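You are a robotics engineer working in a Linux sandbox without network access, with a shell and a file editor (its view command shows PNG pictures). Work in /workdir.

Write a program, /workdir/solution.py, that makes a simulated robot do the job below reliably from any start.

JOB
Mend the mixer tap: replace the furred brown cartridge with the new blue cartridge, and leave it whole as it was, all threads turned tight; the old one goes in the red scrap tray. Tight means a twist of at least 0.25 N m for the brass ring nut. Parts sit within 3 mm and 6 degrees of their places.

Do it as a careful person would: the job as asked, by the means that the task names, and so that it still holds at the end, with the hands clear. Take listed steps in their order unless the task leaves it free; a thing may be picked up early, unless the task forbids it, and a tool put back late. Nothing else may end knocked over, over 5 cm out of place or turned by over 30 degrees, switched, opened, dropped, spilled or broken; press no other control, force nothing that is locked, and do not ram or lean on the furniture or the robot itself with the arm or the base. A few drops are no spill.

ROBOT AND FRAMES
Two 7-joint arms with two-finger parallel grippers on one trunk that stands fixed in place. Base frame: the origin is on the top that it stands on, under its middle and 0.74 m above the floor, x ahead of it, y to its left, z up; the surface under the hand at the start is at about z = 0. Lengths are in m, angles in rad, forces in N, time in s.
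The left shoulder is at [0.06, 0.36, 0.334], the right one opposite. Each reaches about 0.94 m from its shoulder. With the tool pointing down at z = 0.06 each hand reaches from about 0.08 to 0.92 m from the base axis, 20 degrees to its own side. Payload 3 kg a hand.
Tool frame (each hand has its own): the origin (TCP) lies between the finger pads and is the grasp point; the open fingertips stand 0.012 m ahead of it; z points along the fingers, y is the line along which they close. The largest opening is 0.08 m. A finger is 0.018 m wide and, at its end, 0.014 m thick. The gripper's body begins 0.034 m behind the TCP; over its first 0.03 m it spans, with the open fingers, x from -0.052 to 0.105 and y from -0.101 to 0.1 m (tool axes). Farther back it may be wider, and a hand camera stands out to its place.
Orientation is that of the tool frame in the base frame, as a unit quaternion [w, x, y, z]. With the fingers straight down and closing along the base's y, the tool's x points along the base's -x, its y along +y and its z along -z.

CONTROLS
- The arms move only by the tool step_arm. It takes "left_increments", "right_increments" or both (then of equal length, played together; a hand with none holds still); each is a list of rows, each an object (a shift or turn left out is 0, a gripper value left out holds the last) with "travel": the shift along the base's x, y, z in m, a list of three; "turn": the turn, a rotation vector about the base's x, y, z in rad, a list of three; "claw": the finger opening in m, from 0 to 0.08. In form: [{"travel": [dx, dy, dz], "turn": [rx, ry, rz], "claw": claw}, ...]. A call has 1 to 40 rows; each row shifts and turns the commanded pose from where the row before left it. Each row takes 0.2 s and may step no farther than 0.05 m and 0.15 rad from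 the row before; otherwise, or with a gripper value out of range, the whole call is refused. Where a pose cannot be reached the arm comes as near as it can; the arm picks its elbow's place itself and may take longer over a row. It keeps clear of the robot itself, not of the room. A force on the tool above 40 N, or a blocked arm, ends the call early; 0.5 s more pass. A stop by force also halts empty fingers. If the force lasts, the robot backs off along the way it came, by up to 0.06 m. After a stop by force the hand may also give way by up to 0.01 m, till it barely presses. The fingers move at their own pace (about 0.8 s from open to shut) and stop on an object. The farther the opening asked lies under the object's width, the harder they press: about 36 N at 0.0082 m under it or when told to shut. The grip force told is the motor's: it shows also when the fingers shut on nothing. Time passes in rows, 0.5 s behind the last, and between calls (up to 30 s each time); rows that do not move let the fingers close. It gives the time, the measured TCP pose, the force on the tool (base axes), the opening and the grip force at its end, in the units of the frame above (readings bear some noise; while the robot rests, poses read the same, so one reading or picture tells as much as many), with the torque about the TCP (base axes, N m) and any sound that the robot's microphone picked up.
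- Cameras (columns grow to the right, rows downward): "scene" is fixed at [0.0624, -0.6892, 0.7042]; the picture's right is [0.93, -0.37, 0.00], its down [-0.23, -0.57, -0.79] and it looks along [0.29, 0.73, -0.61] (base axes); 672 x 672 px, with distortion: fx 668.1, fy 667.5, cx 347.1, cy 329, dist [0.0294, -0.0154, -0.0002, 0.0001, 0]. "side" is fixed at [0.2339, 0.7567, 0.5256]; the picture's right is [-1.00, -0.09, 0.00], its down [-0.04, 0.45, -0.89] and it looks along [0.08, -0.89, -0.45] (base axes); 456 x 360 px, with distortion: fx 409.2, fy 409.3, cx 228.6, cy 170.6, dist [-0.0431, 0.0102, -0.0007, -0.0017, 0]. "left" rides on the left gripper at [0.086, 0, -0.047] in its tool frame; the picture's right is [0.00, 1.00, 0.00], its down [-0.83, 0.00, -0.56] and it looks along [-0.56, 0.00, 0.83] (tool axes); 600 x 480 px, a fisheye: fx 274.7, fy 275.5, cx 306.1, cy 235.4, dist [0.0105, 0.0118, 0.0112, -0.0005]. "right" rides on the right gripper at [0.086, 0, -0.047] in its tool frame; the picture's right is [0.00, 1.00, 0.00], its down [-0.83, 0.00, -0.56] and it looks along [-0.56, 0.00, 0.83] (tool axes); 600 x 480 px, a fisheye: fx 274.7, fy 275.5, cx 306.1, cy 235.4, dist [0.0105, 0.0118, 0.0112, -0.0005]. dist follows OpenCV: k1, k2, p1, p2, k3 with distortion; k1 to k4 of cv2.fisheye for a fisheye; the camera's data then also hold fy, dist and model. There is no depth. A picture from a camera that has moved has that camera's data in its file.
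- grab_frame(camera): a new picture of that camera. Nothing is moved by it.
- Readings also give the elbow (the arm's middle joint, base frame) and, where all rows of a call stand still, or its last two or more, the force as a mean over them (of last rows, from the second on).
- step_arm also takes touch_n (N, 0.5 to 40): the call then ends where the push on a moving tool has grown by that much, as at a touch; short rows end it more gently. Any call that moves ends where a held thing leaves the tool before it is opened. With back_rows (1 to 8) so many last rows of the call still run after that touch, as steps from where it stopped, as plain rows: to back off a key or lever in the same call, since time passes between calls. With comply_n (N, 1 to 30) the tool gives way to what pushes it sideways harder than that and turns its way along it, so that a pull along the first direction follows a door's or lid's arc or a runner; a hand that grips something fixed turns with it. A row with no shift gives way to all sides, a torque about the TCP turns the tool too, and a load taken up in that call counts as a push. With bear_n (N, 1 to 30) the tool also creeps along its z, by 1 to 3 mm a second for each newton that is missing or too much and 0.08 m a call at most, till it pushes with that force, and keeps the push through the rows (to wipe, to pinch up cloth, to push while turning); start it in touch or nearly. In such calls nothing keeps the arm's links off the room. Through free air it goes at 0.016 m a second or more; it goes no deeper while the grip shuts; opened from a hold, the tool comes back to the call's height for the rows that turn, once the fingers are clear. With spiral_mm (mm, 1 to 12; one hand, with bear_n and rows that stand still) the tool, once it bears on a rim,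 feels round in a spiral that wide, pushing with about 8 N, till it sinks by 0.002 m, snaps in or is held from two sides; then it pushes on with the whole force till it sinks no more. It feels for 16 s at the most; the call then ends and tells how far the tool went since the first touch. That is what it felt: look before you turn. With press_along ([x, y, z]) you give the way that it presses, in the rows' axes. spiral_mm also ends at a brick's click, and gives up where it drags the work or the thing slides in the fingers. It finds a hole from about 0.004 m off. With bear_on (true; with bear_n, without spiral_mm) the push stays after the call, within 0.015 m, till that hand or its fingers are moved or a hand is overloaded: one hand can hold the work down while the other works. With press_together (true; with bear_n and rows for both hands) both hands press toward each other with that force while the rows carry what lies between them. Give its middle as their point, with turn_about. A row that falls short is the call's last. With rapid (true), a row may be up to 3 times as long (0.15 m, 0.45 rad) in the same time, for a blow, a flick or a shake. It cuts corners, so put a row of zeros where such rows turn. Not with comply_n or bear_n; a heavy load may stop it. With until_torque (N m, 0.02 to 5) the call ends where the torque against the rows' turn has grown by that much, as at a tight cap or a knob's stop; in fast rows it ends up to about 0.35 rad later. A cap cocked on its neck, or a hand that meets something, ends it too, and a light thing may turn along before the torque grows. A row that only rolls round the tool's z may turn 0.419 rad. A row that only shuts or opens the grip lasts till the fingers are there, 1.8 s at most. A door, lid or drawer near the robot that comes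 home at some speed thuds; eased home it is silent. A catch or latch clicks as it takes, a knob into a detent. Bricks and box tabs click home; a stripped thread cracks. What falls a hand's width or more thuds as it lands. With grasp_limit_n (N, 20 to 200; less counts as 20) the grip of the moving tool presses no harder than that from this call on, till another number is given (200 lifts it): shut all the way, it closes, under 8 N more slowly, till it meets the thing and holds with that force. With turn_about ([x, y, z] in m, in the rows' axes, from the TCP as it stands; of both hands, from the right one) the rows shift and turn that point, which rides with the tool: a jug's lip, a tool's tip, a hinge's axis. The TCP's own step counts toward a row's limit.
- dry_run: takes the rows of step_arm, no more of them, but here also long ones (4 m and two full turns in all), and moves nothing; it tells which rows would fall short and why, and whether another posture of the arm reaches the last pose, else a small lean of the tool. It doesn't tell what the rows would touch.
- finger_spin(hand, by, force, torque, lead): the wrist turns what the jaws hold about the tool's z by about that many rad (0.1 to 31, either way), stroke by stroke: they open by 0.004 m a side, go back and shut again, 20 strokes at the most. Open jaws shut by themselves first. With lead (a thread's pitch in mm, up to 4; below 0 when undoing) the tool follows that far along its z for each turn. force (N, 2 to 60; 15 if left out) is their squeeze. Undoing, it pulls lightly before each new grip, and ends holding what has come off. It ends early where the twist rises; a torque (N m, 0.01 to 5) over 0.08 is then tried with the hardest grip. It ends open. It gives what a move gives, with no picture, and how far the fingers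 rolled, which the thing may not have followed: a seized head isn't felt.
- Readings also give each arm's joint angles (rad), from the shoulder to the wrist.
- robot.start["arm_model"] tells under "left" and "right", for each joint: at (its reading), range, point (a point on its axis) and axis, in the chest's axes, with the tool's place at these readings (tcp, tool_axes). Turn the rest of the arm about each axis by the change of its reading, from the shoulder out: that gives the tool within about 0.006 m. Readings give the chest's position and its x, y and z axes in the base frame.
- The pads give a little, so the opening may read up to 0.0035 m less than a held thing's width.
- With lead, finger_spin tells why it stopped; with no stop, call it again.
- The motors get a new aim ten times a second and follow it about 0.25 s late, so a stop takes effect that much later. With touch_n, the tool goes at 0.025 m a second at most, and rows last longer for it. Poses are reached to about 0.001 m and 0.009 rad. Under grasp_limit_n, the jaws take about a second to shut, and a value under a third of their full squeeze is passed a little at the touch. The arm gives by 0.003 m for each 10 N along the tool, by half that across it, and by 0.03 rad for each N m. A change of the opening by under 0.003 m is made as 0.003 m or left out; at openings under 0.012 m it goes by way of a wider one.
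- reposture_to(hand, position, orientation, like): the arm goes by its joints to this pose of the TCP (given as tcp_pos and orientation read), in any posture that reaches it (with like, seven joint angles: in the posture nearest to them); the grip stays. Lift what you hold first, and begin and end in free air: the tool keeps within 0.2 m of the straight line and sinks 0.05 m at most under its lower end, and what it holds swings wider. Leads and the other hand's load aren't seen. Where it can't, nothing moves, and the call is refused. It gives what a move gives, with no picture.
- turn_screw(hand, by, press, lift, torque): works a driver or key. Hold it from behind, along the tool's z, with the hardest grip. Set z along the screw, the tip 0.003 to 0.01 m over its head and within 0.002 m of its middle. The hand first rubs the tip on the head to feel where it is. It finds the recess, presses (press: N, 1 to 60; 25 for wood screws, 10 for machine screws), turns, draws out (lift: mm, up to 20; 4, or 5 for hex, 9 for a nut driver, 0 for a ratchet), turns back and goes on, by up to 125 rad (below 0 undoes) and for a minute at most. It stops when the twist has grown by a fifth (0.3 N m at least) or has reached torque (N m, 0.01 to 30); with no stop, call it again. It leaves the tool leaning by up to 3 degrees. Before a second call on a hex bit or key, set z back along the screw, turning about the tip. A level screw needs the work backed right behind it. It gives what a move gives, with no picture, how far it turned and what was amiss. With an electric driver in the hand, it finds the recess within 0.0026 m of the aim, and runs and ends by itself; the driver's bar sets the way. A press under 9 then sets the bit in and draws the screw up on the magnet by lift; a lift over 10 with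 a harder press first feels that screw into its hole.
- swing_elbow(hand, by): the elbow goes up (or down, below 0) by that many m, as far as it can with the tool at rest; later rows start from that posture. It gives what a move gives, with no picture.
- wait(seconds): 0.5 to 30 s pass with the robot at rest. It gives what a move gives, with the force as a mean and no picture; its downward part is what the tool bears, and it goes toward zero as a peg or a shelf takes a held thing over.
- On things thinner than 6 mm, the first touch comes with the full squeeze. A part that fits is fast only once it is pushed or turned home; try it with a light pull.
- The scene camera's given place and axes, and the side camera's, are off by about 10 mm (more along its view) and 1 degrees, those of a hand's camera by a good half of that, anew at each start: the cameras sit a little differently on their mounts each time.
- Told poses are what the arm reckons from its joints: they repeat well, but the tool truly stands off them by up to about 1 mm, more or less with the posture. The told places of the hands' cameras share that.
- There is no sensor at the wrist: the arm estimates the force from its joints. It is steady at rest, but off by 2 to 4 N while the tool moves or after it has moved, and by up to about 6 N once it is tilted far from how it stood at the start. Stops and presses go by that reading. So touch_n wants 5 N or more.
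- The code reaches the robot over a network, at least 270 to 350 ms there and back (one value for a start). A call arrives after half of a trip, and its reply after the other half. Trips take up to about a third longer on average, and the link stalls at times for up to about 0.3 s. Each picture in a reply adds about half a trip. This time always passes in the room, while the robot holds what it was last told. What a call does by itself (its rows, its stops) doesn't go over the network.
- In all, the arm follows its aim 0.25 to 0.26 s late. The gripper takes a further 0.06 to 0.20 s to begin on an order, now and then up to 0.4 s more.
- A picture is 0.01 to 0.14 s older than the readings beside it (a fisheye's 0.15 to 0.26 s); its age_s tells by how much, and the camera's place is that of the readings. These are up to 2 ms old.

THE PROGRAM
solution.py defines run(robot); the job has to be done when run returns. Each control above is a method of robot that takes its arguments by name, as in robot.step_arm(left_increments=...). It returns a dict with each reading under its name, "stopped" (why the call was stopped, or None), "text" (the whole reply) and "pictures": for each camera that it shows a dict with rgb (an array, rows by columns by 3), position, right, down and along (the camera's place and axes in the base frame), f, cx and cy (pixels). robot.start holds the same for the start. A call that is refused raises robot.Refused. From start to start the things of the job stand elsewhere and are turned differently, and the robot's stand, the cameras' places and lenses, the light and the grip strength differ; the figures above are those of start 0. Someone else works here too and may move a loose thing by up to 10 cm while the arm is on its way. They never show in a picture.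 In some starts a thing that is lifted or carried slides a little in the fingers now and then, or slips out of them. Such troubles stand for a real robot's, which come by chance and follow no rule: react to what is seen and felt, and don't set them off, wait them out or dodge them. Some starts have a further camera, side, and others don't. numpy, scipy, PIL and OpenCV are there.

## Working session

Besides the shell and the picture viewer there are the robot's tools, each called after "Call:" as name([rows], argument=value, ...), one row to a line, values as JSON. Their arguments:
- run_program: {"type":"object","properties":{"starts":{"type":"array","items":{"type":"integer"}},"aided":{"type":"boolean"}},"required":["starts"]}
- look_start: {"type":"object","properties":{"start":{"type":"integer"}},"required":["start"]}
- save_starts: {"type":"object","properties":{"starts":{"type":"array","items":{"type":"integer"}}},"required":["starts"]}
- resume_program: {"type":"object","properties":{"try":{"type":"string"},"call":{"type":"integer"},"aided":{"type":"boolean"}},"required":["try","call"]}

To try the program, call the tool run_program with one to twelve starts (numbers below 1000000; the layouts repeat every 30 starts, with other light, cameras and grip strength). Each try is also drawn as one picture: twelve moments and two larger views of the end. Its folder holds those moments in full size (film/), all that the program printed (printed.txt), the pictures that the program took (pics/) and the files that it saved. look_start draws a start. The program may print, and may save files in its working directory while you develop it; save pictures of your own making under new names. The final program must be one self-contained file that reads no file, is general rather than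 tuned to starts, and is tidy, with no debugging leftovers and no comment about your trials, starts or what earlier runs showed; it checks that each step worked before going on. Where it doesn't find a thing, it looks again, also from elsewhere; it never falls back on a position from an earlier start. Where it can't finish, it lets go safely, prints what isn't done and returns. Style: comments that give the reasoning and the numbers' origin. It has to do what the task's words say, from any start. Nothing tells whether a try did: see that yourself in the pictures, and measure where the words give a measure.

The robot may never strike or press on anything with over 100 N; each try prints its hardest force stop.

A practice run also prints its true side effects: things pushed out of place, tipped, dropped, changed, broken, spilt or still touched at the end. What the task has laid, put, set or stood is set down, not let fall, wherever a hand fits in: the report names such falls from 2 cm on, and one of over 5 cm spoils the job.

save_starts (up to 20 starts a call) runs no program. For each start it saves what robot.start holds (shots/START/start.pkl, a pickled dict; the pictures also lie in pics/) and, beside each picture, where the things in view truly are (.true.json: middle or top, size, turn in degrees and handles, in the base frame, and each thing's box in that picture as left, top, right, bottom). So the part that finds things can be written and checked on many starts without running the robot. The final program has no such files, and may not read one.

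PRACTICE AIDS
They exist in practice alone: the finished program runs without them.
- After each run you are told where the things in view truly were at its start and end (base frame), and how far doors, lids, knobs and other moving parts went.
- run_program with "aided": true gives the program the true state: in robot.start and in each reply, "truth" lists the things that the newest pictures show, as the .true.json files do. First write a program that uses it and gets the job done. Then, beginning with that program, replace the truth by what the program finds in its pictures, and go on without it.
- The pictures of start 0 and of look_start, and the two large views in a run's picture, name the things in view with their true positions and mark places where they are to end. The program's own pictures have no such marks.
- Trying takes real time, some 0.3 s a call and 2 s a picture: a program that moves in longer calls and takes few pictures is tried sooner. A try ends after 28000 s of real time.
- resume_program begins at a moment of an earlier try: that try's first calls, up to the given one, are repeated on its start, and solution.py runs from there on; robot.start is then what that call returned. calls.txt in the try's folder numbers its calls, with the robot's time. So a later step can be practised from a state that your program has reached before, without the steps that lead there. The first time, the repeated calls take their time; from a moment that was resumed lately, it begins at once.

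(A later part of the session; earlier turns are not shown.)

View /tmp/m0.png

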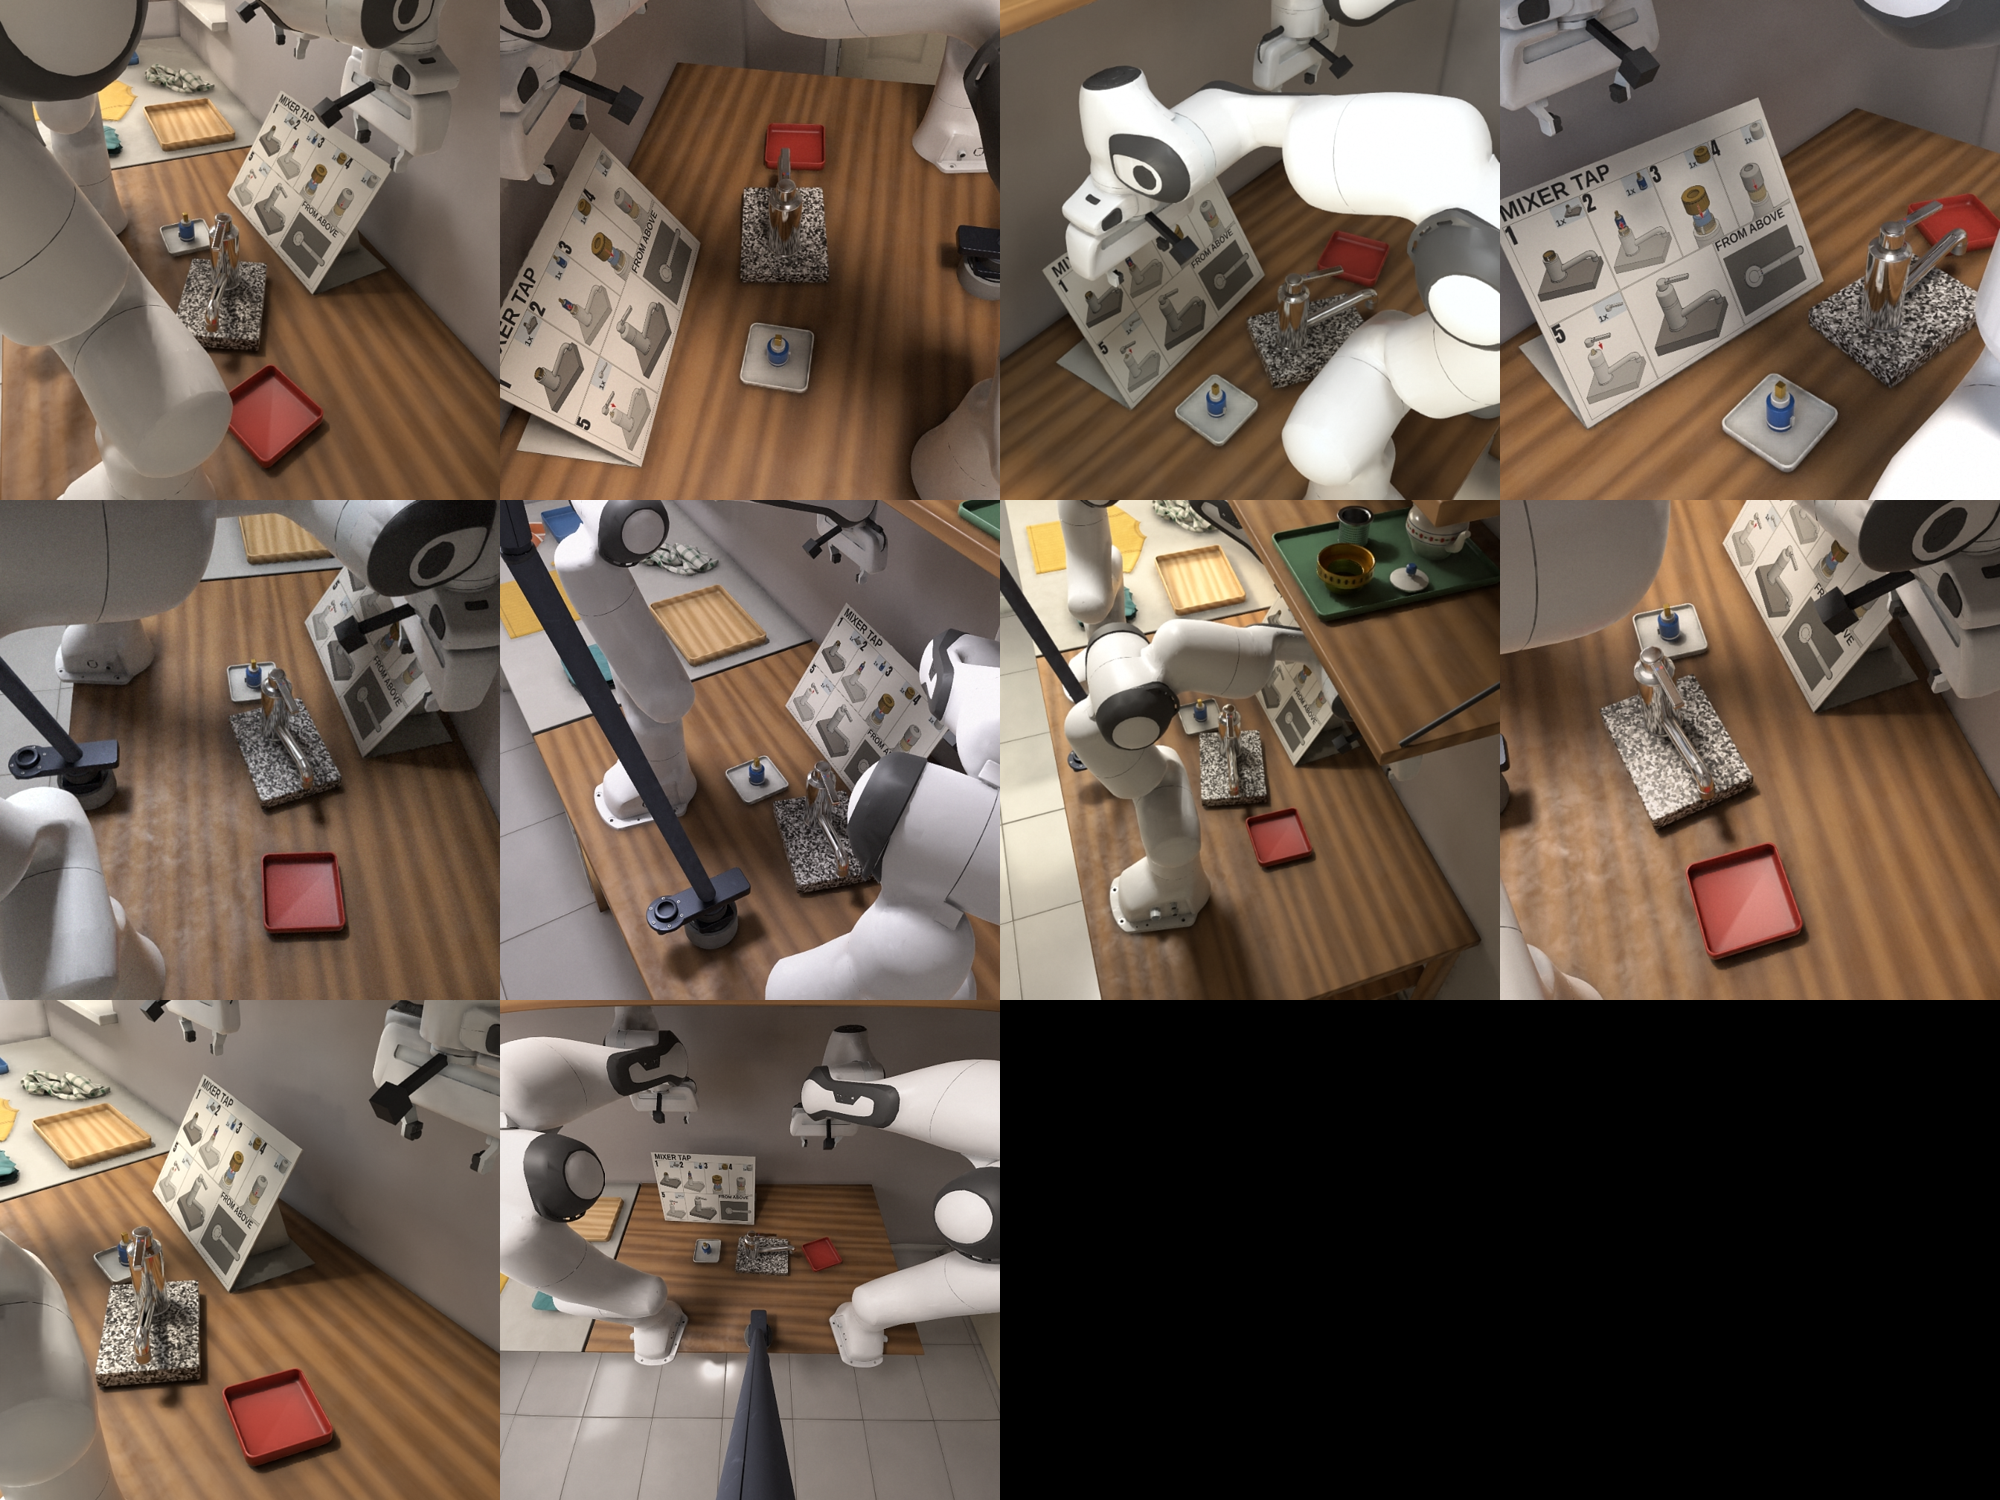

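View /tmp/m1.png

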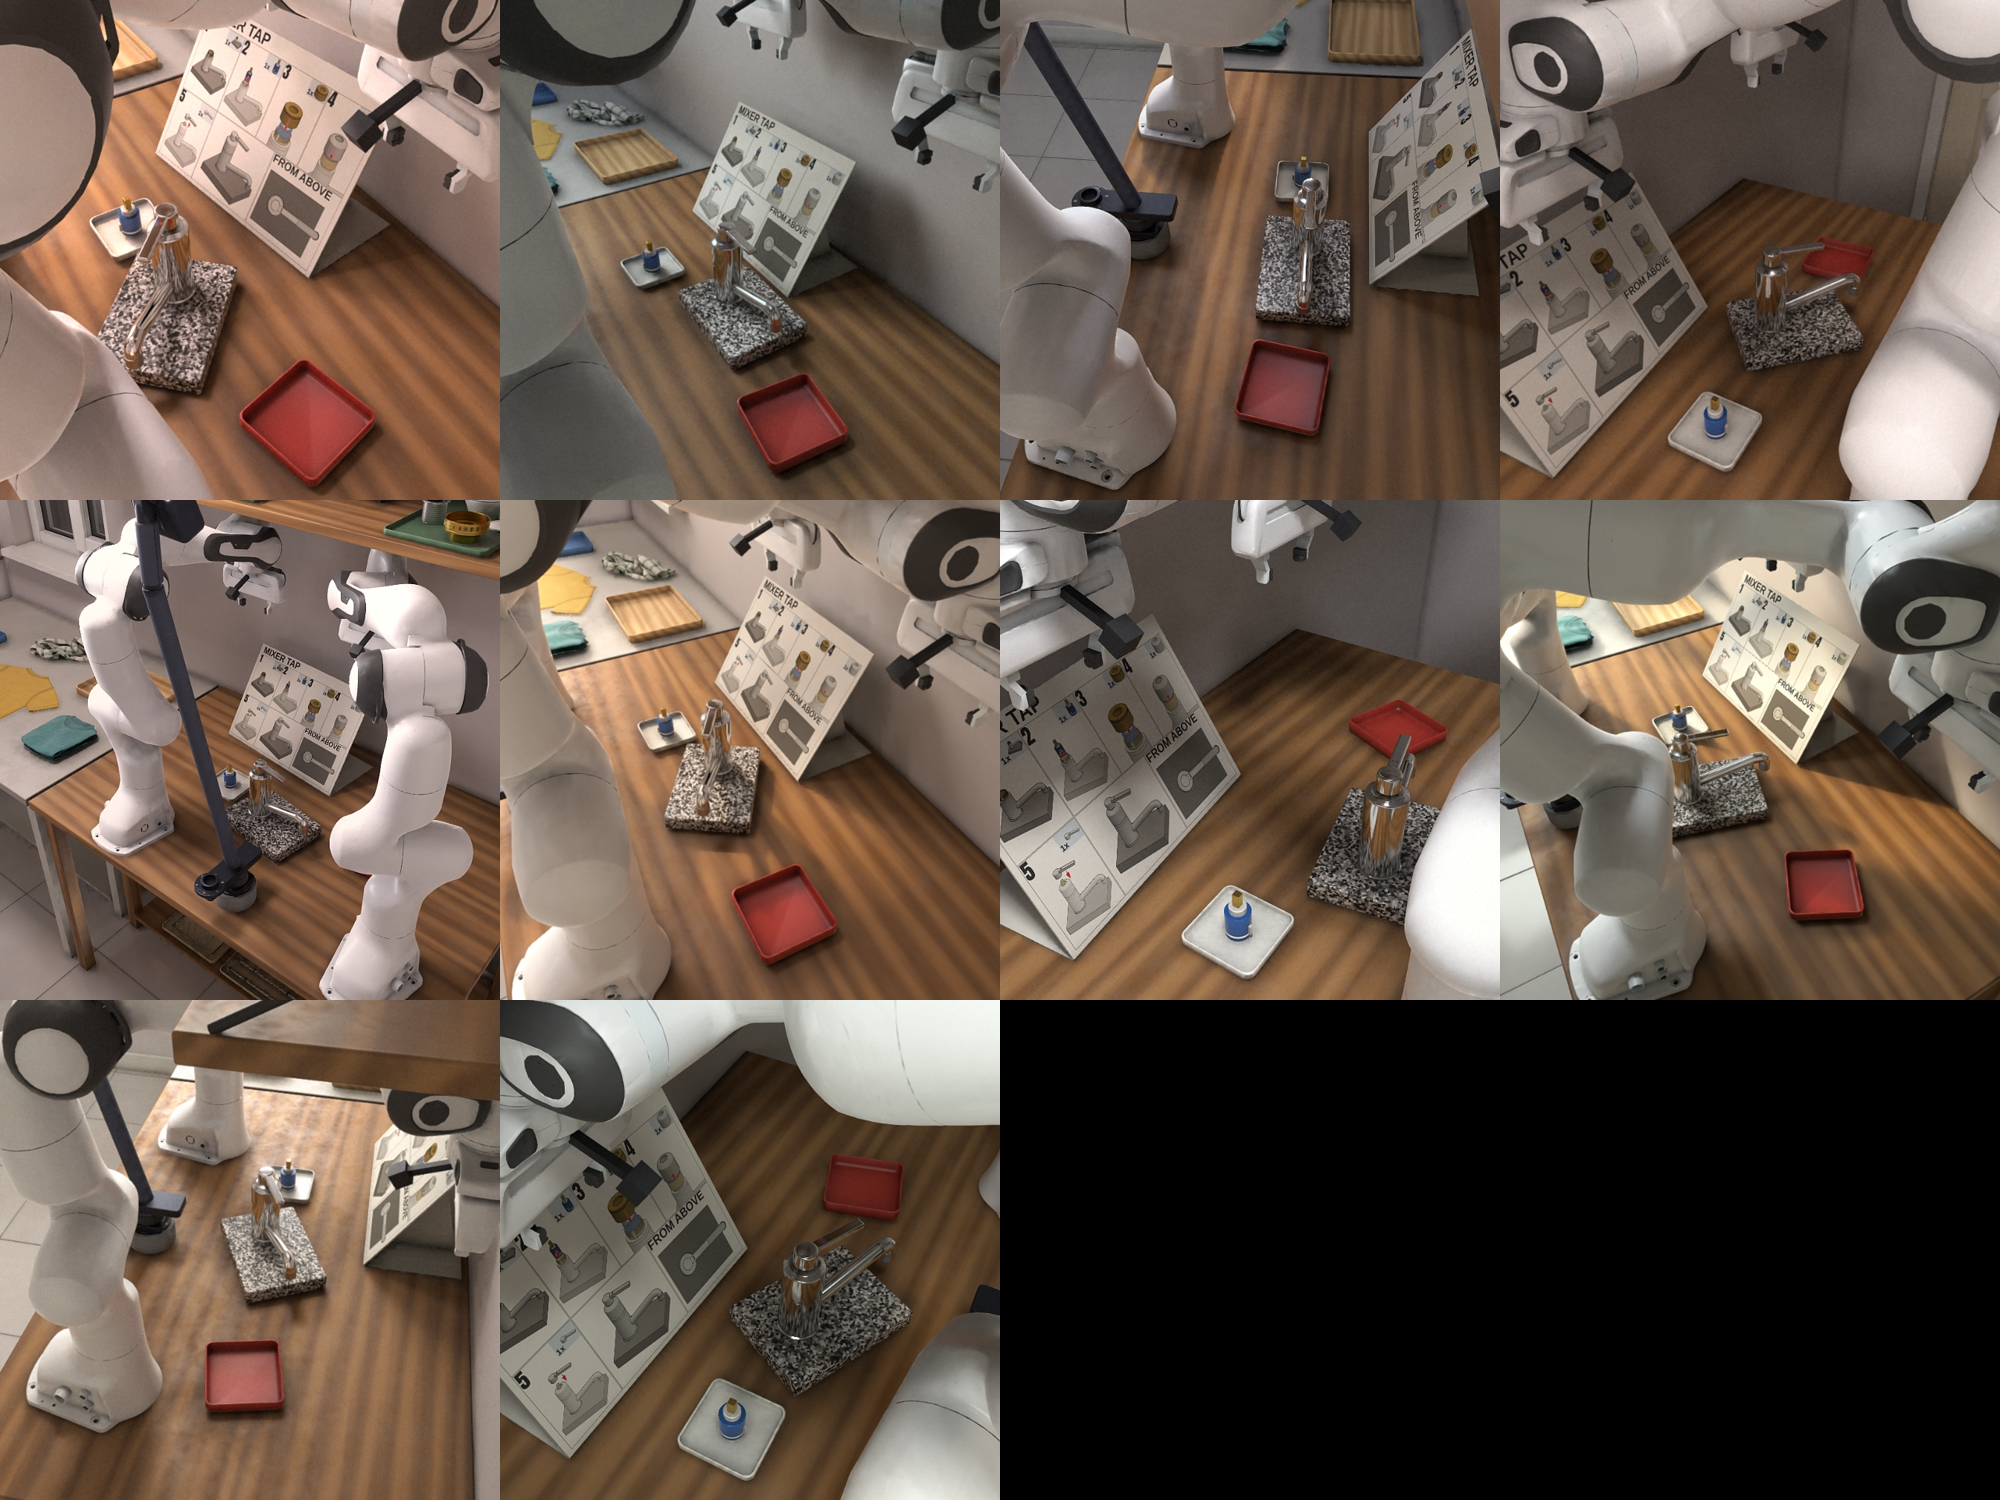

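```bash
cd /workdir; python3 -c "
from PIL import Image
im=Image.open('shots/3/pics/000_scene.png'); print(im.size)
w,h=im.size
im.resize((w*2,h*2),Image.LANCZOS).save('/tmp/a.png')
im=Image.open('shots/16/pics/000_scene.png'); print(im.size)
w,h=im.size
im.resize((w*2,h*2),Image.LANCZOS).save('/tmp/b.png')
"
for s in $(seq 0 19); do python3 -c "
import pickle
d=pickle.load(open('shots/$s/start.pkl','rb'))
p=d['pictures']
print($s,d['left_tcp_pos'],d['right_tcp_pos'],d['left_orientation'],[ (c,p[c]['rgb'].shape[:2],p[c]['f'],p[c]['model']) for c in p], p['scene']['position'], d['chest position'])
"; done
```

```text
(672, 672)
(672, 672)
0 [0.4878, 0.2278, 0.419] [0.4585, -0.1591, 0.3865] [0.0, 0.0, 1.0, 0.0] [('scene', (672, 672), 668.1, 'radial'), ('right', (480, 600), 274.7, 'fisheye'), ('left', (480, 600), 274.7, 'fisheye'), ('side', (360, 456), 409.2, 'radial')] [ 0.0624 -0.6892  0.7042] [-0.0, -0.0001, 0.3339]
1 [0.6107, 0.195, 0.4042] [0.6525, -0.2476, 0.3624] [0.0, 0.0, 1.0, 0.0] [('scene', (672, 672), 718.2, 'radial'), ('right', (480, 600), 274.7, 'fisheye'), ('left', (480, 600), 274.7, 'fisheye'), ('side', (360, 456), 390.2, 'radial')] [0.2868 0.6362 0.8292] [-0.0001, 0.0002, 0.3338]
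2 [0.4194, 0.3865, 0.3701] [0.4808, -0.0634, 0.4331] [0.0, -0.003, 1.0, -0.003] [('scene', (672, 672), 916.0, 'radial'), ('right', (480, 600), 274.7, 'fisheye'), ('left', (480, 600), 274.7, 'fisheye'), ('side', (360, 456), 423.1, 'radial')] [-0.1666  0.8451  1.0288] [-0.0001, -0.0001, 0.3338]
3 [0.5852, 0.2592, 0.382] [0.4436, -0.2628, 0.4042] [0.0, -0.001, 1.0, 0.001] [('scene', (672, 672), 916.0, 'radial'), ('right', (480, 600), 274.7, 'fisheye'), ('left', (480, 600), 274.7, 'fisheye'), ('side', (360, 456), 427.1, 'radial')] [0.0294 0.6516 0.6959] [0.0001, -0.0001, 0.334]
4 [0.4454, 0.2698, 0.3812] [0.4957, -0.1789, 0.4247] [0.0, 0.0, 1.0, 0.0] [('scene', (672, 672), 726.9, 'radial'), ('right', (480, 600), 274.7, 'fisheye'), ('left', (480, 600), 274.7, 'fisheye'), ('side', (360, 456), 437.4, 'radial')] [ 0.2607 -0.589   0.8623] [0.0, 0.0001, 0.3341]
5 [0.5261, 0.3862, 0.408] [0.4693, -0.1199, 0.3482] [0.0, -0.001, 1.0, 0.0] [('scene', (672, 672), 916.0, 'radial'), ('right', (480, 600), 274.7, 'fisheye'), ('left', (480, 600), 274.7, 'fisheye'), ('side', (360, 456), 482.7, 'radial')] [-0.249  -0.6288  1.1541] [-0.0001, -0.0, 0.3339]
6 [0.5517, 0.0966, 0.3474] [0.4974, -0.3854, 0.3444] [0.0, 0.0, 1.0, 0.0] [('scene', (672, 672), 916.0, 'radial'), ('right', (480, 600), 274.7, 'fisheye'), ('left', (480, 600), 274.7, 'fisheye'), ('side', (360, 456), 402.8, 'radial')] [-0.0188 -1.1167  1.3892] [0.0, 0.0001, 0.3339]
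7 [0.5406, 0.276, 0.4019] [0.5207, -0.2094, 0.4144] [0.0, 0.0, 1.0, 0.0] [('scene', (672, 672), 916.0, 'radial'), ('right', (480, 600), 274.7, 'fisheye'), ('left', (480, 600), 274.7, 'fisheye'), ('side', (360, 456), 418.7, 'radial')] [ 0.2469 -0.5649  0.8939] [-0.0, -0.0001, 0.334]
8 [0.5549, 0.1371, 0.4024] [0.51, -0.4441, 0.4461] [0.0, 0.0, 1.0, 0.0] [('scene', (672, 672), 788.9, 'radial'), ('right', (480, 600), 274.7, 'fisheye'), ('left', (480, 600), 274.7, 'fisheye'), ('side', (360, 456), 460.2, 'radial')] [ 0.0295 -0.7973  0.7136] [0.0001, 0.0001, 0.334]
9 [0.6325, 0.2927, 0.4189] [0.5515, -0.1954, 0.3948] [0.0, 0.001, 1.0, 0.0] [('scene', (672, 672), 303.1, 'radial'), ('right', (480, 600), 274.7, 'fisheye'), ('left', (480, 600), 274.7, 'fisheye'), ('side', (360, 456), 358.7, 'radial')] [-0.0872  0.0015  0.8822] [-0.0002, 0.0001, 0.3341]
10 [0.5364, 0.1703, 0.3642] [0.4878, -0.2438, 0.3545] [-0.002, -0.001, 1.0, 0.0] [('scene', (672, 672), 913.1, 'radial'), ('right', (480, 600), 274.7, 'fisheye'), ('left', (480, 600), 274.7, 'fisheye'), ('side', (360, 456), 482.7, 'radial')] [ 0.0317 -0.6323  0.789 ] [-0.0, 0.0, 0.3341]
11 [0.6471, 0.2227, 0.4312] [0.5866, -0.2931, 0.3915] [0.0, -0.001, 1.0, 0.0] [('scene', (672, 672), 692.6, 'radial'), ('right', (480, 600), 274.7, 'fisheye'), ('left', (480, 600), 274.7, 'fisheye'), ('side', (360, 456), 482.7, 'radial')] [ 0.0581 -0.6582  0.6767] [0.0, 0.0001, 0.334]
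12 [0.6135, 0.1458, 0.4071] [0.5492, -0.3118, 0.4421] [0.0, 0.0, 1.0, 0.0] [('scene', (672, 672), 724.9, 'radial'), ('right', (480, 600), 274.7, 'fisheye'), ('left', (480, 600), 274.7, 'fisheye'), ('side', (360, 456), 376.0, 'radial')] [ 0.2963 -0.6366  0.829 ] [-0.0002, 0.0002, 0.3341]
13 [0.5342, 0.3128, 0.3472] [0.4918, -0.1589, 0.4232] [-0.001, -0.001, 1.0, 0.0] [('scene', (672, 672), 735.0, 'radial'), ('right', (480, 600), 274.7, 'fisheye'), ('left', (480, 600), 274.7, 'fisheye'), ('side', (360, 456), 482.7, 'radial')] [0.0386 0.7336 0.6902] [-0.0, 0.0001, 0.334]
14 [0.5536, 0.3911, 0.4269] [0.4831, -0.0398, 0.4285] [-0.001, 0.001, 1.0, 0.0] [('scene', (672, 672), 916.0, 'radial'), ('right', (480, 600), 274.7, 'fisheye'), ('left', (480, 600), 274.7, 'fisheye'), ('side', (360, 456), 383.2, 'radial')] [-0.7997 -0.7416  1.2211] [-0.0, 0.0003, 0.334]
15 [0.557, 0.0533, 0.3617] [0.5458, -0.4094, 0.3582] [0.0, 0.0, 1.0, 0.0] [('scene', (672, 672), 669.0, 'radial'), ('right', (480, 600), 274.7, 'fisheye'), ('left', (480, 600), 274.7, 'fisheye'), ('side', (360, 456), 439.4, 'radial')] [ 0.0772 -0.773   0.7327] [-0.0, 0.0001, 0.3341]
16 [0.495, 0.4071, 0.3768] [0.485, 0.0054, 0.3657] [0.0, -0.001, 1.0, 0.0] [('scene', (672, 672), 916.0, 'radial'), ('right', (480, 600), 274.7, 'fisheye'), ('left', (480, 600), 274.7, 'fisheye'), ('side', (360, 456), 482.7, 'radial')] [0.0146 0.7874 0.7076] [-0.0, -0.0, 0.3341]
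17 [0.4838, -0.0395, 0.4227] [0.4027, -0.5367, 0.4252] [0.0, -0.001, 1.0, 0.0] [('scene', (672, 672), 696.4, 'radial'), ('right', (480, 600), 274.7, 'fisheye'), ('left', (480, 600), 274.7, 'fisheye'), ('side', (360, 456), 355.2, 'radial')] [-0.001  -0.7951  0.8422] [0.0, -0.0001, 0.3342]
18 [0.4773, 0.2556, 0.4274] [0.5549, -0.246, 0.3661] [0.0, 0.0, 1.0, 0.0] [('scene', (672, 672), 916.0, 'radial'), ('right', (480, 600), 274.7, 'fisheye'), ('left', (480, 600), 274.7, 'fisheye'), ('side', (360, 456), 423.3, 'radial')] [ 0.4189 -0.9649  0.9702] [-0.0001, 0.0, 0.3339]
19 [0.4641, 0.3004, 0.3651] [0.4082, -0.0425, 0.4552] [0.0, 0.0, 1.0, 0.0] [('scene', (672, 672), 916.0, 'radial'), ('right', (480, 600), 274.7, 'fisheye'), ('left', (480, 600), 274.7, 'fisheye'), ('side', (360, 456), 482.7, 'radial')] [0.1048 0.6402 0.8174] [0.0002, 0.0, 0.334]
```

View /tmp/a.png

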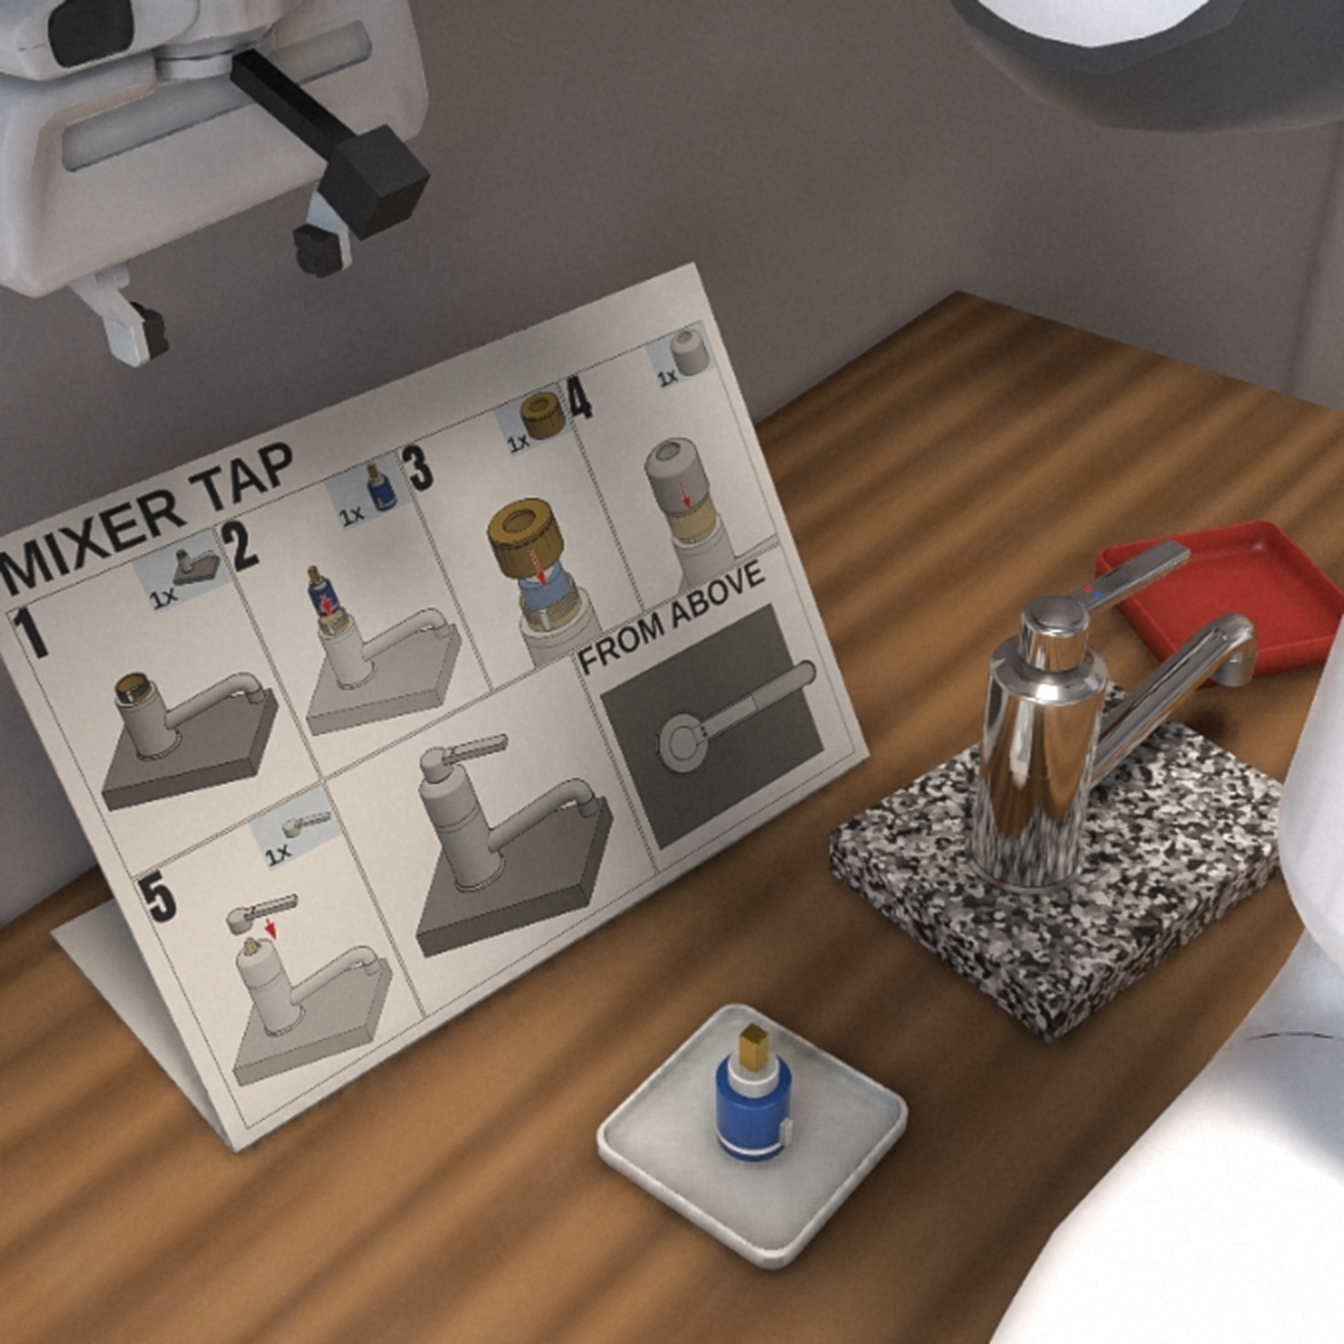

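```bash
mkdir -p /workdir/dev && cd /workdir/dev && cat > xlib.py <<'EOF'
import numpy as np, cv2, pickle, json
from scipy.spatial.transform import Rotation as Rot

def qR(q):
    return Rot.from_quat([q[1], q[2], q[3], q[0]]).as_matrix()

def down(yaw, tilt=0.0):
    """tool pointing down, tool x toward base angle yaw (deg); tilt about tool y"""
    a = np.radians(yaw)
    x = np.array([np.cos(a), np.sin(a), 0]); z = np.array([0, 0, -1.0])
    R = np.column_stack([x, np.cross(z, x), z])
    return R @ Rot.from_rotvec([0, np.radians(tilt), 0]).as_matrix()

class X:
    def __init__(s, robot):
        s.r = robot; s.last = robot.start; s.n = 0; s.truth = {}
        s.cmd = {h: (np.array(s.last[h + '_tcp_pos']), qR(s.last[h + '_orientation'])) for h in ('left', 'right')}
        s.take(robot.start)
    def take(s, rep):
        s.last = rep
        t = rep.get('truth')
        if t:
            if isinstance(t, dict): t = t.get('things', t)
            for th in t:
                s.truth[th['name']] = th
        return rep
    def pose(s, h):
        return np.array(s.last[h + '_tcp_pos']), qR(s.last[h + '_orientation'])
    def show(s, h, tag=''):
        l = s.last; p, R = s.pose(h)
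        print(f"[{l['clock']:.1f}] {tag} {h} p={p.round(4)} yaw={np.degrees(np.arctan2(R[1,0],R[0,0])):.1f} z={R[:,2].round(3)} F={l[h+'_force']} T={l[h+'_torque']} w={l[h+'_width']} g={l[h+'_grip_force']} j7={l[h+'_joint angles'][6]} stop={l['stopped']}")
        extra = [x for x in l['text'].split('\n') if not x.startswith(('clock', 'left_', 'right_', 'chest'))]
        if extra: print('     ', ' | '.join(extra)[:600])
    def go(s, h, p=None, R=None, claw=None, step=0.04, rstep=0.14, hold=0, tag='', **kw):
        p0, R0 = s.pose(h)
        p = p0 if p is None else np.array(p, float); R = R0 if R is None else R
        rv = Rot.from_matrix(R @ R0.T).as_rotvec()
        n = max(1, int(np.ceil(np.linalg.norm(p - p0) / step)), int(np.ceil(np.linalg.norm(rv) / rstep)))
        row = {'travel': ((p - p0) / n).tolist(), 'turn': (rv / n).tolist()}
        if claw is not None: row['claw'] = claw
        rows = [row] * n + [{}] * hold
        while rows:
            s.take(s.r.step_arm(**{h + '_increments': rows[:40]}, **kw)); rows = rows[40:]
            if s.last['stopped']: break
        s.show(h, tag or 'go')
        return s.last
    def rel(s, h, d=(0, 0, 0), rz=0.0, n=1, claw=None, hold=0, tag='', **kw):
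        row = {'travel': (np.array(d, float) / n).tolist(), 'turn': [0, 0, rz / n]}
        if claw is not None: row['claw'] = claw
        s.take(s.r.step_arm(**{h + '_increments': [row] * n + [{}] * hold}, **kw)); s.show(h, tag or 'rel')
        return s.last
    def pic(s, cam, name):
        rep = s.take(s.r.grab_frame(camera=cam))
        p = rep['pictures'][cam]
        d = {k: v for k, v in rep.items() if k not in ('pictures',)}
        d['pic'] = p
        pickle.dump(d, open(f'{name}.pkl', 'wb'))
        cv2.imwrite(f'{name}.png', p['rgb'][:, :, ::-1])
        return p
EOF
cat > e1.py <<'EOF'
def run(robot):
    x = X(robot)
    print(robot.start.keys()); print(robot.start.get('truth'))
    d = np.array(x.truth['chrome dome']['centre']); b = np.array(x.truth['blue cartridge']['centre'])
    x.go('left', [b[0], b[1], 0.2], down(180)); print(x.last.keys(), x.last['pictures'].keys()); print(x.last['text'])
    x.pic('left', 'b1')
    x.go('left', [b[0], b[1], 0.1], down(180)); x.pic('left', 'b2')
    x.go('left', [b[0], b[1], 0.058], down(180)); x.pic('left', 'b3')
    x.go('left', [b[0], b[1]+0.1, 0.35], down(180))
    x.go('right', [d[0], d[1], 0.32], down(180)); x.pic('right', 't1')
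    x.go('right', [d[0], d[1], 0.22], down(180)); x.pic('right', 't2')
    x.go('right', [d[0]+0.09, d[1], 0.24], down(180)); x.pic('right', 't3')
EOF
cat xlib.py e1.py > ../solution.py
```

```text
(no output)
```

Call:
run_program(starts=[3], aided=true)

```text
start 3: the program crashed; ended at 3 s after 2 calls; force stops 0; side effects: none; picture: runs/003_start3/film.png
truly, at the start (base frame, m): spare mixer tap middle [0.32, -0.04, 0.069], turned -102.0 degrees; blue cartridge middle [0.346, 0.225, 0.039], turned -90.0 degrees; chrome dome middle [0.331, 0.013, 0.143], turned -102.0 degrees; chrome lever middle [0.323, -0.024, 0.18], turned -102.0 degrees; tap scrap top [0.358, -0.288, 0.004], turned -125.0 degrees; mixer tap leaflet middle [0.589, 0.159, 0.133], turned -100.0 degrees; red scrap tray middle [0.358, -0.288, 0.013], turned -125.0 degrees; white spares tray middle [0.348, 0.225, 0.007], turned -90.0 degrees
truly, at the end (base frame, m): spare mixer tap middle [0.32, -0.04, 0.069], turned -102.0 degrees; blue cartridge middle [0.346, 0.225, 0.039], turned -90.0 degrees; chrome dome middle [0.331, 0.013, 0.143], turned -102.0 degrees; chrome lever middle [0.323, -0.024, 0.18], turned -102.0 degrees; furred brown cartridge middle [0.329, 0.013, 0.147], turned -102.0 degrees; tap scrap top [0.358, -0.288, 0.004], turned -125.0 degrees; white spares tray middle [0.348, 0.225, 0.007], turned -90.0 degrees; mixer tap leaflet middle [0.589, 0.159, 0.133], turned -100.0 degrees; red scrap tray middle [0.358, -0.288, 0.013], turned -125.0 degrees
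, 'centre': [0.589, 0.159, 0.133], 'size': [0.42, 0.193, 0.265], 'yaw': -100.0, 'tilt': 0, 'foot_top_z': [0.0, 0.265]}, {'name': 'red scrap tray', 'centre': [0.358, -0.288, 0.013], 'size': [0.13, 0.13, 0.025], 'yaw': -125.0, 'tilt': 0, 'foot_top_z': [0.0, 0.025]}, {'name': 'white spares tray', 'centre': [0.348, 0.225, 0.007], 'size': [0.11, 0.11, 0.013], 'yaw': -90.0, 'tilt': 0, 'foot_top_z': [0.0, 0.013]}]
[2.3] go left p=[0.3457 0.2252 0.1995] yaw=-179.9 z=[ 0.004  0.002 -1.   ] F=[0.4, 0.2, 0.8] T=[0.0, 0.02, -0.31] w=0.08 g=0.0 j7=0.321 stop=None
      left joints allow a turn about the tool's z of: [4.887, -2.443]
dict_keys(['stopped', 'text', 'clock', 'left_tcp_pos', 'left_orientation', 'left_force', 'left_torque', 'left_width', 'left_grip_force', 'left_joint angles', 'left_elbow', 'right_tcp_pos', 'right_orientation', 'right_force', 'right_torque', 'right_width', 'right_grip_force', 'right_joint angles', 'right_elbow', "left joints allow a turn about the tool's z of", 'chest position', 'chest axes', 'truth', 'pictures']) dict_keys([])
clock: 2.3
left_tcp_pos: [0.3457, 0.2252, 0.1995]
left_orientation: [0.002, -0.001, 1.0, 0.001]
left_force: [0.4, 0.2, 0.8]
left_torque: [0.0, 0.02, -0.31]
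left_width: 0.08
left_grip_force: 0.0
left_joint angles: [0.248, -0.513, 0.236, 2.955, 0.176, 0.693, 0.321]
left_elbow: [-0.0279, 0.3619, 0.649]
right_tcp_pos: [0.4436, -0.2628, 0.4041]
right_orientation: [0.0, 0.0, 1.0, 0.0]
right_force: [0.0, -0.2, -0.1]
right_torque: [0.0, -0.02, 0.02]
right_width: 0.08
right_grip_force: 0.0
right_joint angles: [0.101, -0.517, 0.124, 2.393, 0.063, 1.264, 0.192]
right_elbow: [-0.0249, -0.358, 0.649]
left joints allow a turn about the tool's z of: [4.887, -2.443]
chest position: [0.0001, -0.0001, 0.334]
chest axes: [[1.0, 0.0001, 0.0], [-0.0001, 1.0, 0.0], [0.0, 0.0, 1.0]]
Traceback (most recent call last):
  File "solution.py", line 66, in run
    x.go('left', [b[0], b[1], 0.1], down(180)); x.pic('left', 'b2')
    ~~~~^^^^^^^^^^^^^^^^^^^^^^^^^^^^^^^^^^^^^^
  File "solution.py", line 35, in go
    p0, R0 = s.pose(h)
             ~~~~~~^^^
  File "solution.py", line 28, in pose
    return np.array(s.last[h + '_tcp_pos']), qR(s.last[h + '_orientation'])
                    ~~~~~~^^^^^^^^^^^^^^^^
KeyError: 'left_tcp_pos'
```

```bash
cd /workdir/dev && python3 - <<'EOF'
s=open('xlib.py').read()
s=s.replace("        s.last = rep\n        t =","        if 'left_tcp_pos' in rep: s.last = rep\n        t =")
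s=s.replace("d = {k: v for k, v in rep.items() if k not in ('pictures',)}","d = {k: v for k, v in s.last.items() if k not in ('pictures',)}; d['truth'] = rep.get('truth')")
s=s.replace("if not x.startswith(('clock', 'left_', 'right_', 'chest'))","if not x.startswith(('clock', 'left_', 'right_', 'chest', 'left joints allow', 'right joints allow'))")
open('xlib.py','w').write(s)
EOF
cat > e1.py <<'EOF'
def run(robot):
    x = X(robot)
    d = np.array(x.truth['chrome dome']['centre']); b = np.array(x.truth['blue cartridge']['centre']) + [0.002,0,0]
    x.go('left', [b[0], b[1], 0.2], down(180))
    x.pic('left', 'b1')
    x.go('left', [b[0], b[1], 0.1], down(180)); x.pic('left', 'b2')
    x.go('left', [b[0], b[1], 0.058], down(180)); x.pic('left', 'b3')
    x.go('left', [b[0], b[1], 0.2], down(180))
    x.go('left', [b[0], b[1]+0.15, 0.35], down(180))
    x.go('right', [d[0], d[1], 0.32], down(180)); x.pic('right', 't1')
    x.go('right', [d[0], d[1], 0.22], down(180)); x.pic('right', 't2')
    x.go('right', [d[0]+0.09, d[1], 0.24], down(180)); x.pic('right', 't3')
    print(robot.grab_frame(camera='right')['text'])
EOF
cat xlib.py e1.py > ../solution.py
```

```text
(no output)
```

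Call:
run_program(starts=[3], aided=true)

```text
start 3: the program ran to its end; ended at 18 s after 15 calls; force stops 0; side effects: none; picture: runs/004_start3/film.png
truly, at the start (base frame, m): spare mixer tap middle [0.32, -0.04, 0.069], turned -102.0 degrees; blue cartridge middle [0.346, 0.225, 0.039], turned -90.0 degrees; chrome dome middle [0.331, 0.013, 0.143], turned -102.0 degrees; chrome lever middle [0.323, -0.024, 0.18], turned -102.0 degrees; tap scrap top [0.358, -0.288, 0.004], turned -125.0 degrees; mixer tap leaflet middle [0.589, 0.159, 0.133], turned -100.0 degrees; red scrap tray middle [0.358, -0.288, 0.013], turned -125.0 degrees; white spares tray middle [0.348, 0.225, 0.007], turned -90.0 degrees
truly, at the end (base frame, m): spare mixer tap middle [0.32, -0.04, 0.069], turned -102.0 degrees; blue cartridge middle [0.346, 0.225, 0.039], turned -90.0 degrees; chrome dome middle [0.331, 0.013, 0.143], turned -102.0 degrees; chrome lever middle [0.323, -0.024, 0.18], turned -102.0 degrees; tap scrap top [0.358, -0.288, 0.004], turned -125.0 degrees; mixer tap leaflet middle [0.589, 0.159, 0.133], turned -100.0 degrees; white spares tray middle [0.348, 0.225, 0.007], turned -90.0 degrees; red scrap tray middle [0.358, -0.288, 0.013], turned -125.0 degrees
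[2.3] go left p=[0.3473 0.2249 0.1992] yaw=-179.9 z=[ 0.004  0.002 -1.   ] F=[0.2, 0.2, 0.9] T=[-0.01, 0.0, -0.3] w=0.08 g=0.0 j7=0.321 stop=None
[4.3] go left p=[0.3475 0.2244 0.1005] yaw=179.9 z=[-0.002 -0.004 -1.   ] F=[0.2, -0.1, 1.5] T=[0.03, 0.01, -0.3] w=0.08 g=0.0 j7=0.351 stop=None
[6.0] go left p=[0.3483 0.2256 0.0576] yaw=179.9 z=[-0.004 -0.002 -1.   ] F=[0.6, -0.3, 1.6] T=[-0.03, 0.07, -0.22] w=0.08 g=0.0 j7=0.56 stop=None
[8.2] go left p=[0.3475 0.2249 0.1999] yaw=180.0 z=[ 0.006  0.002 -1.   ] F=[-0.7, -0.3, 0.7] T=[0.01, 0.02, -0.27] w=0.08 g=0.0 j7=0.284 stop=None
[10.2] go left p=[0.3483 0.3752 0.3498] yaw=179.9 z=[-0.004 -0.006 -1.   ] F=[-0.5, -1.3, 0.3] T=[0.16, 0.1, -0.2] w=0.08 g=0.0 j7=-0.044 stop=None
[12.7] go right p=[0.3304 0.0135 0.3198] yaw=179.9 z=[ 0.002 -0.006 -1.   ] F=[0.4, -1.8, 1.0] T=[0.33, -0.08, 0.02] w=0.08 g=0.1 j7=0.796 stop=None
[14.7] go right p=[0.3317 0.0124 0.2202] yaw=-180.0 z=[-0.004  0.006 -1.   ] F=[0.3, 0.3, 0.3] T=[0.02, 0.02, 0.15] w=0.08 g=0.1 j7=0.855 stop=None
[16.6] go right p=[0.4212 0.0121 0.2397] yaw=-179.9 z=[ 0.002 -0.002 -1.   ] F=[1.7, -2.6, -0.3] T=[0.26, 0.02, -0.05] w=0.08 g=0.1 j7=0.824 stop=None
taken
```

```bash
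cd /workdir; ls runs/004_start3 runs/004_start3/pics; cat runs/004_start3/calls.txt | cut -c1-150; cat > dev/mont.py <<'EOF'
import sys, cv2, numpy as np
# usage: mont.py out cols scale [crop=x0,y0,x1,y1] files...
out, cols, sc = sys.argv[1], int(sys.argv[2]), float(sys.argv[3]); a = sys.argv[4:]
crop = None
if a[0].startswith('crop='): crop = list(map(int, a[0][5:].split(','))); a = a[1:]
ims = []
for f in a:
    im = cv2.imread(f)
    if crop: im = im[crop[1]:crop[3], crop[0]:crop[2]]
    im = cv2.resize(im, None, fx=sc, fy=sc, interpolation=cv2.INTER_CUBIC if sc > 1 else cv2.INTER_AREA)
    cv2.putText(im, '/'.join(f.split('/')[-2:])[-32:], (3, 14), 0, 0.45, (0, 255, 255), 1)
    ims.append(im)
h = max(i.shape[0] for i in ims); w = max(i.shape[1] for i in ims)
rows = -(-len(ims) // cols)
M = np.zeros((rows * h, cols * w, 3), np.uint8)
for k, im in enumerate(ims): M[k // cols * h:k // cols * h + im.shape[0], k % cols * w:k % cols * w + im.shape[1]] = im
cv2.imwrite(out, M)
EOF
cd runs/004_start3; python3 ../../dev/mont.py /tmp/a.png 3 1 b1.png b2.png b3.png t1.png t2.png t3.png
```

```text
runs/004_start3:
b1.pkl
b1.png
b2.pkl
b2.png
b3.pkl
b3.png
calls.txt
film
film.png
pics
printed.txt
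solution.py
t1.pkl
t1.png
t2.pkl
t2.png
t3.pkl
t3.png

runs/004_start3/pics:
000_left.json
000_left.png
000_right.json
000_right.png
000_scene.json
000_scene.png
000_side.json
000_side.png
002_left.json
002_left.png
004_left.json
004_left.png
007_left.json
007_left.png
012_right.json
012_right.png
014_right.json
014_right.png
016_right.json
016_right.png
017_right.json
017_right.png
1 2.3 s step_arm
2 2.6 s grab_frame
3 4.3 s step_arm
4 4.6 s grab_frame
5 6.0 s step_arm
6 6.4 s grab_frame
7 8.2 s step_arm
8 10.2 s step_arm
9 12.7 s step_arm
10 13.0 s grab_frame
11 14.7 s step_arm
12 15.0 s grab_frame
13 16.6 s step_arm
14 16.9 s grab_frame
15 17.4 s grab_frame
```

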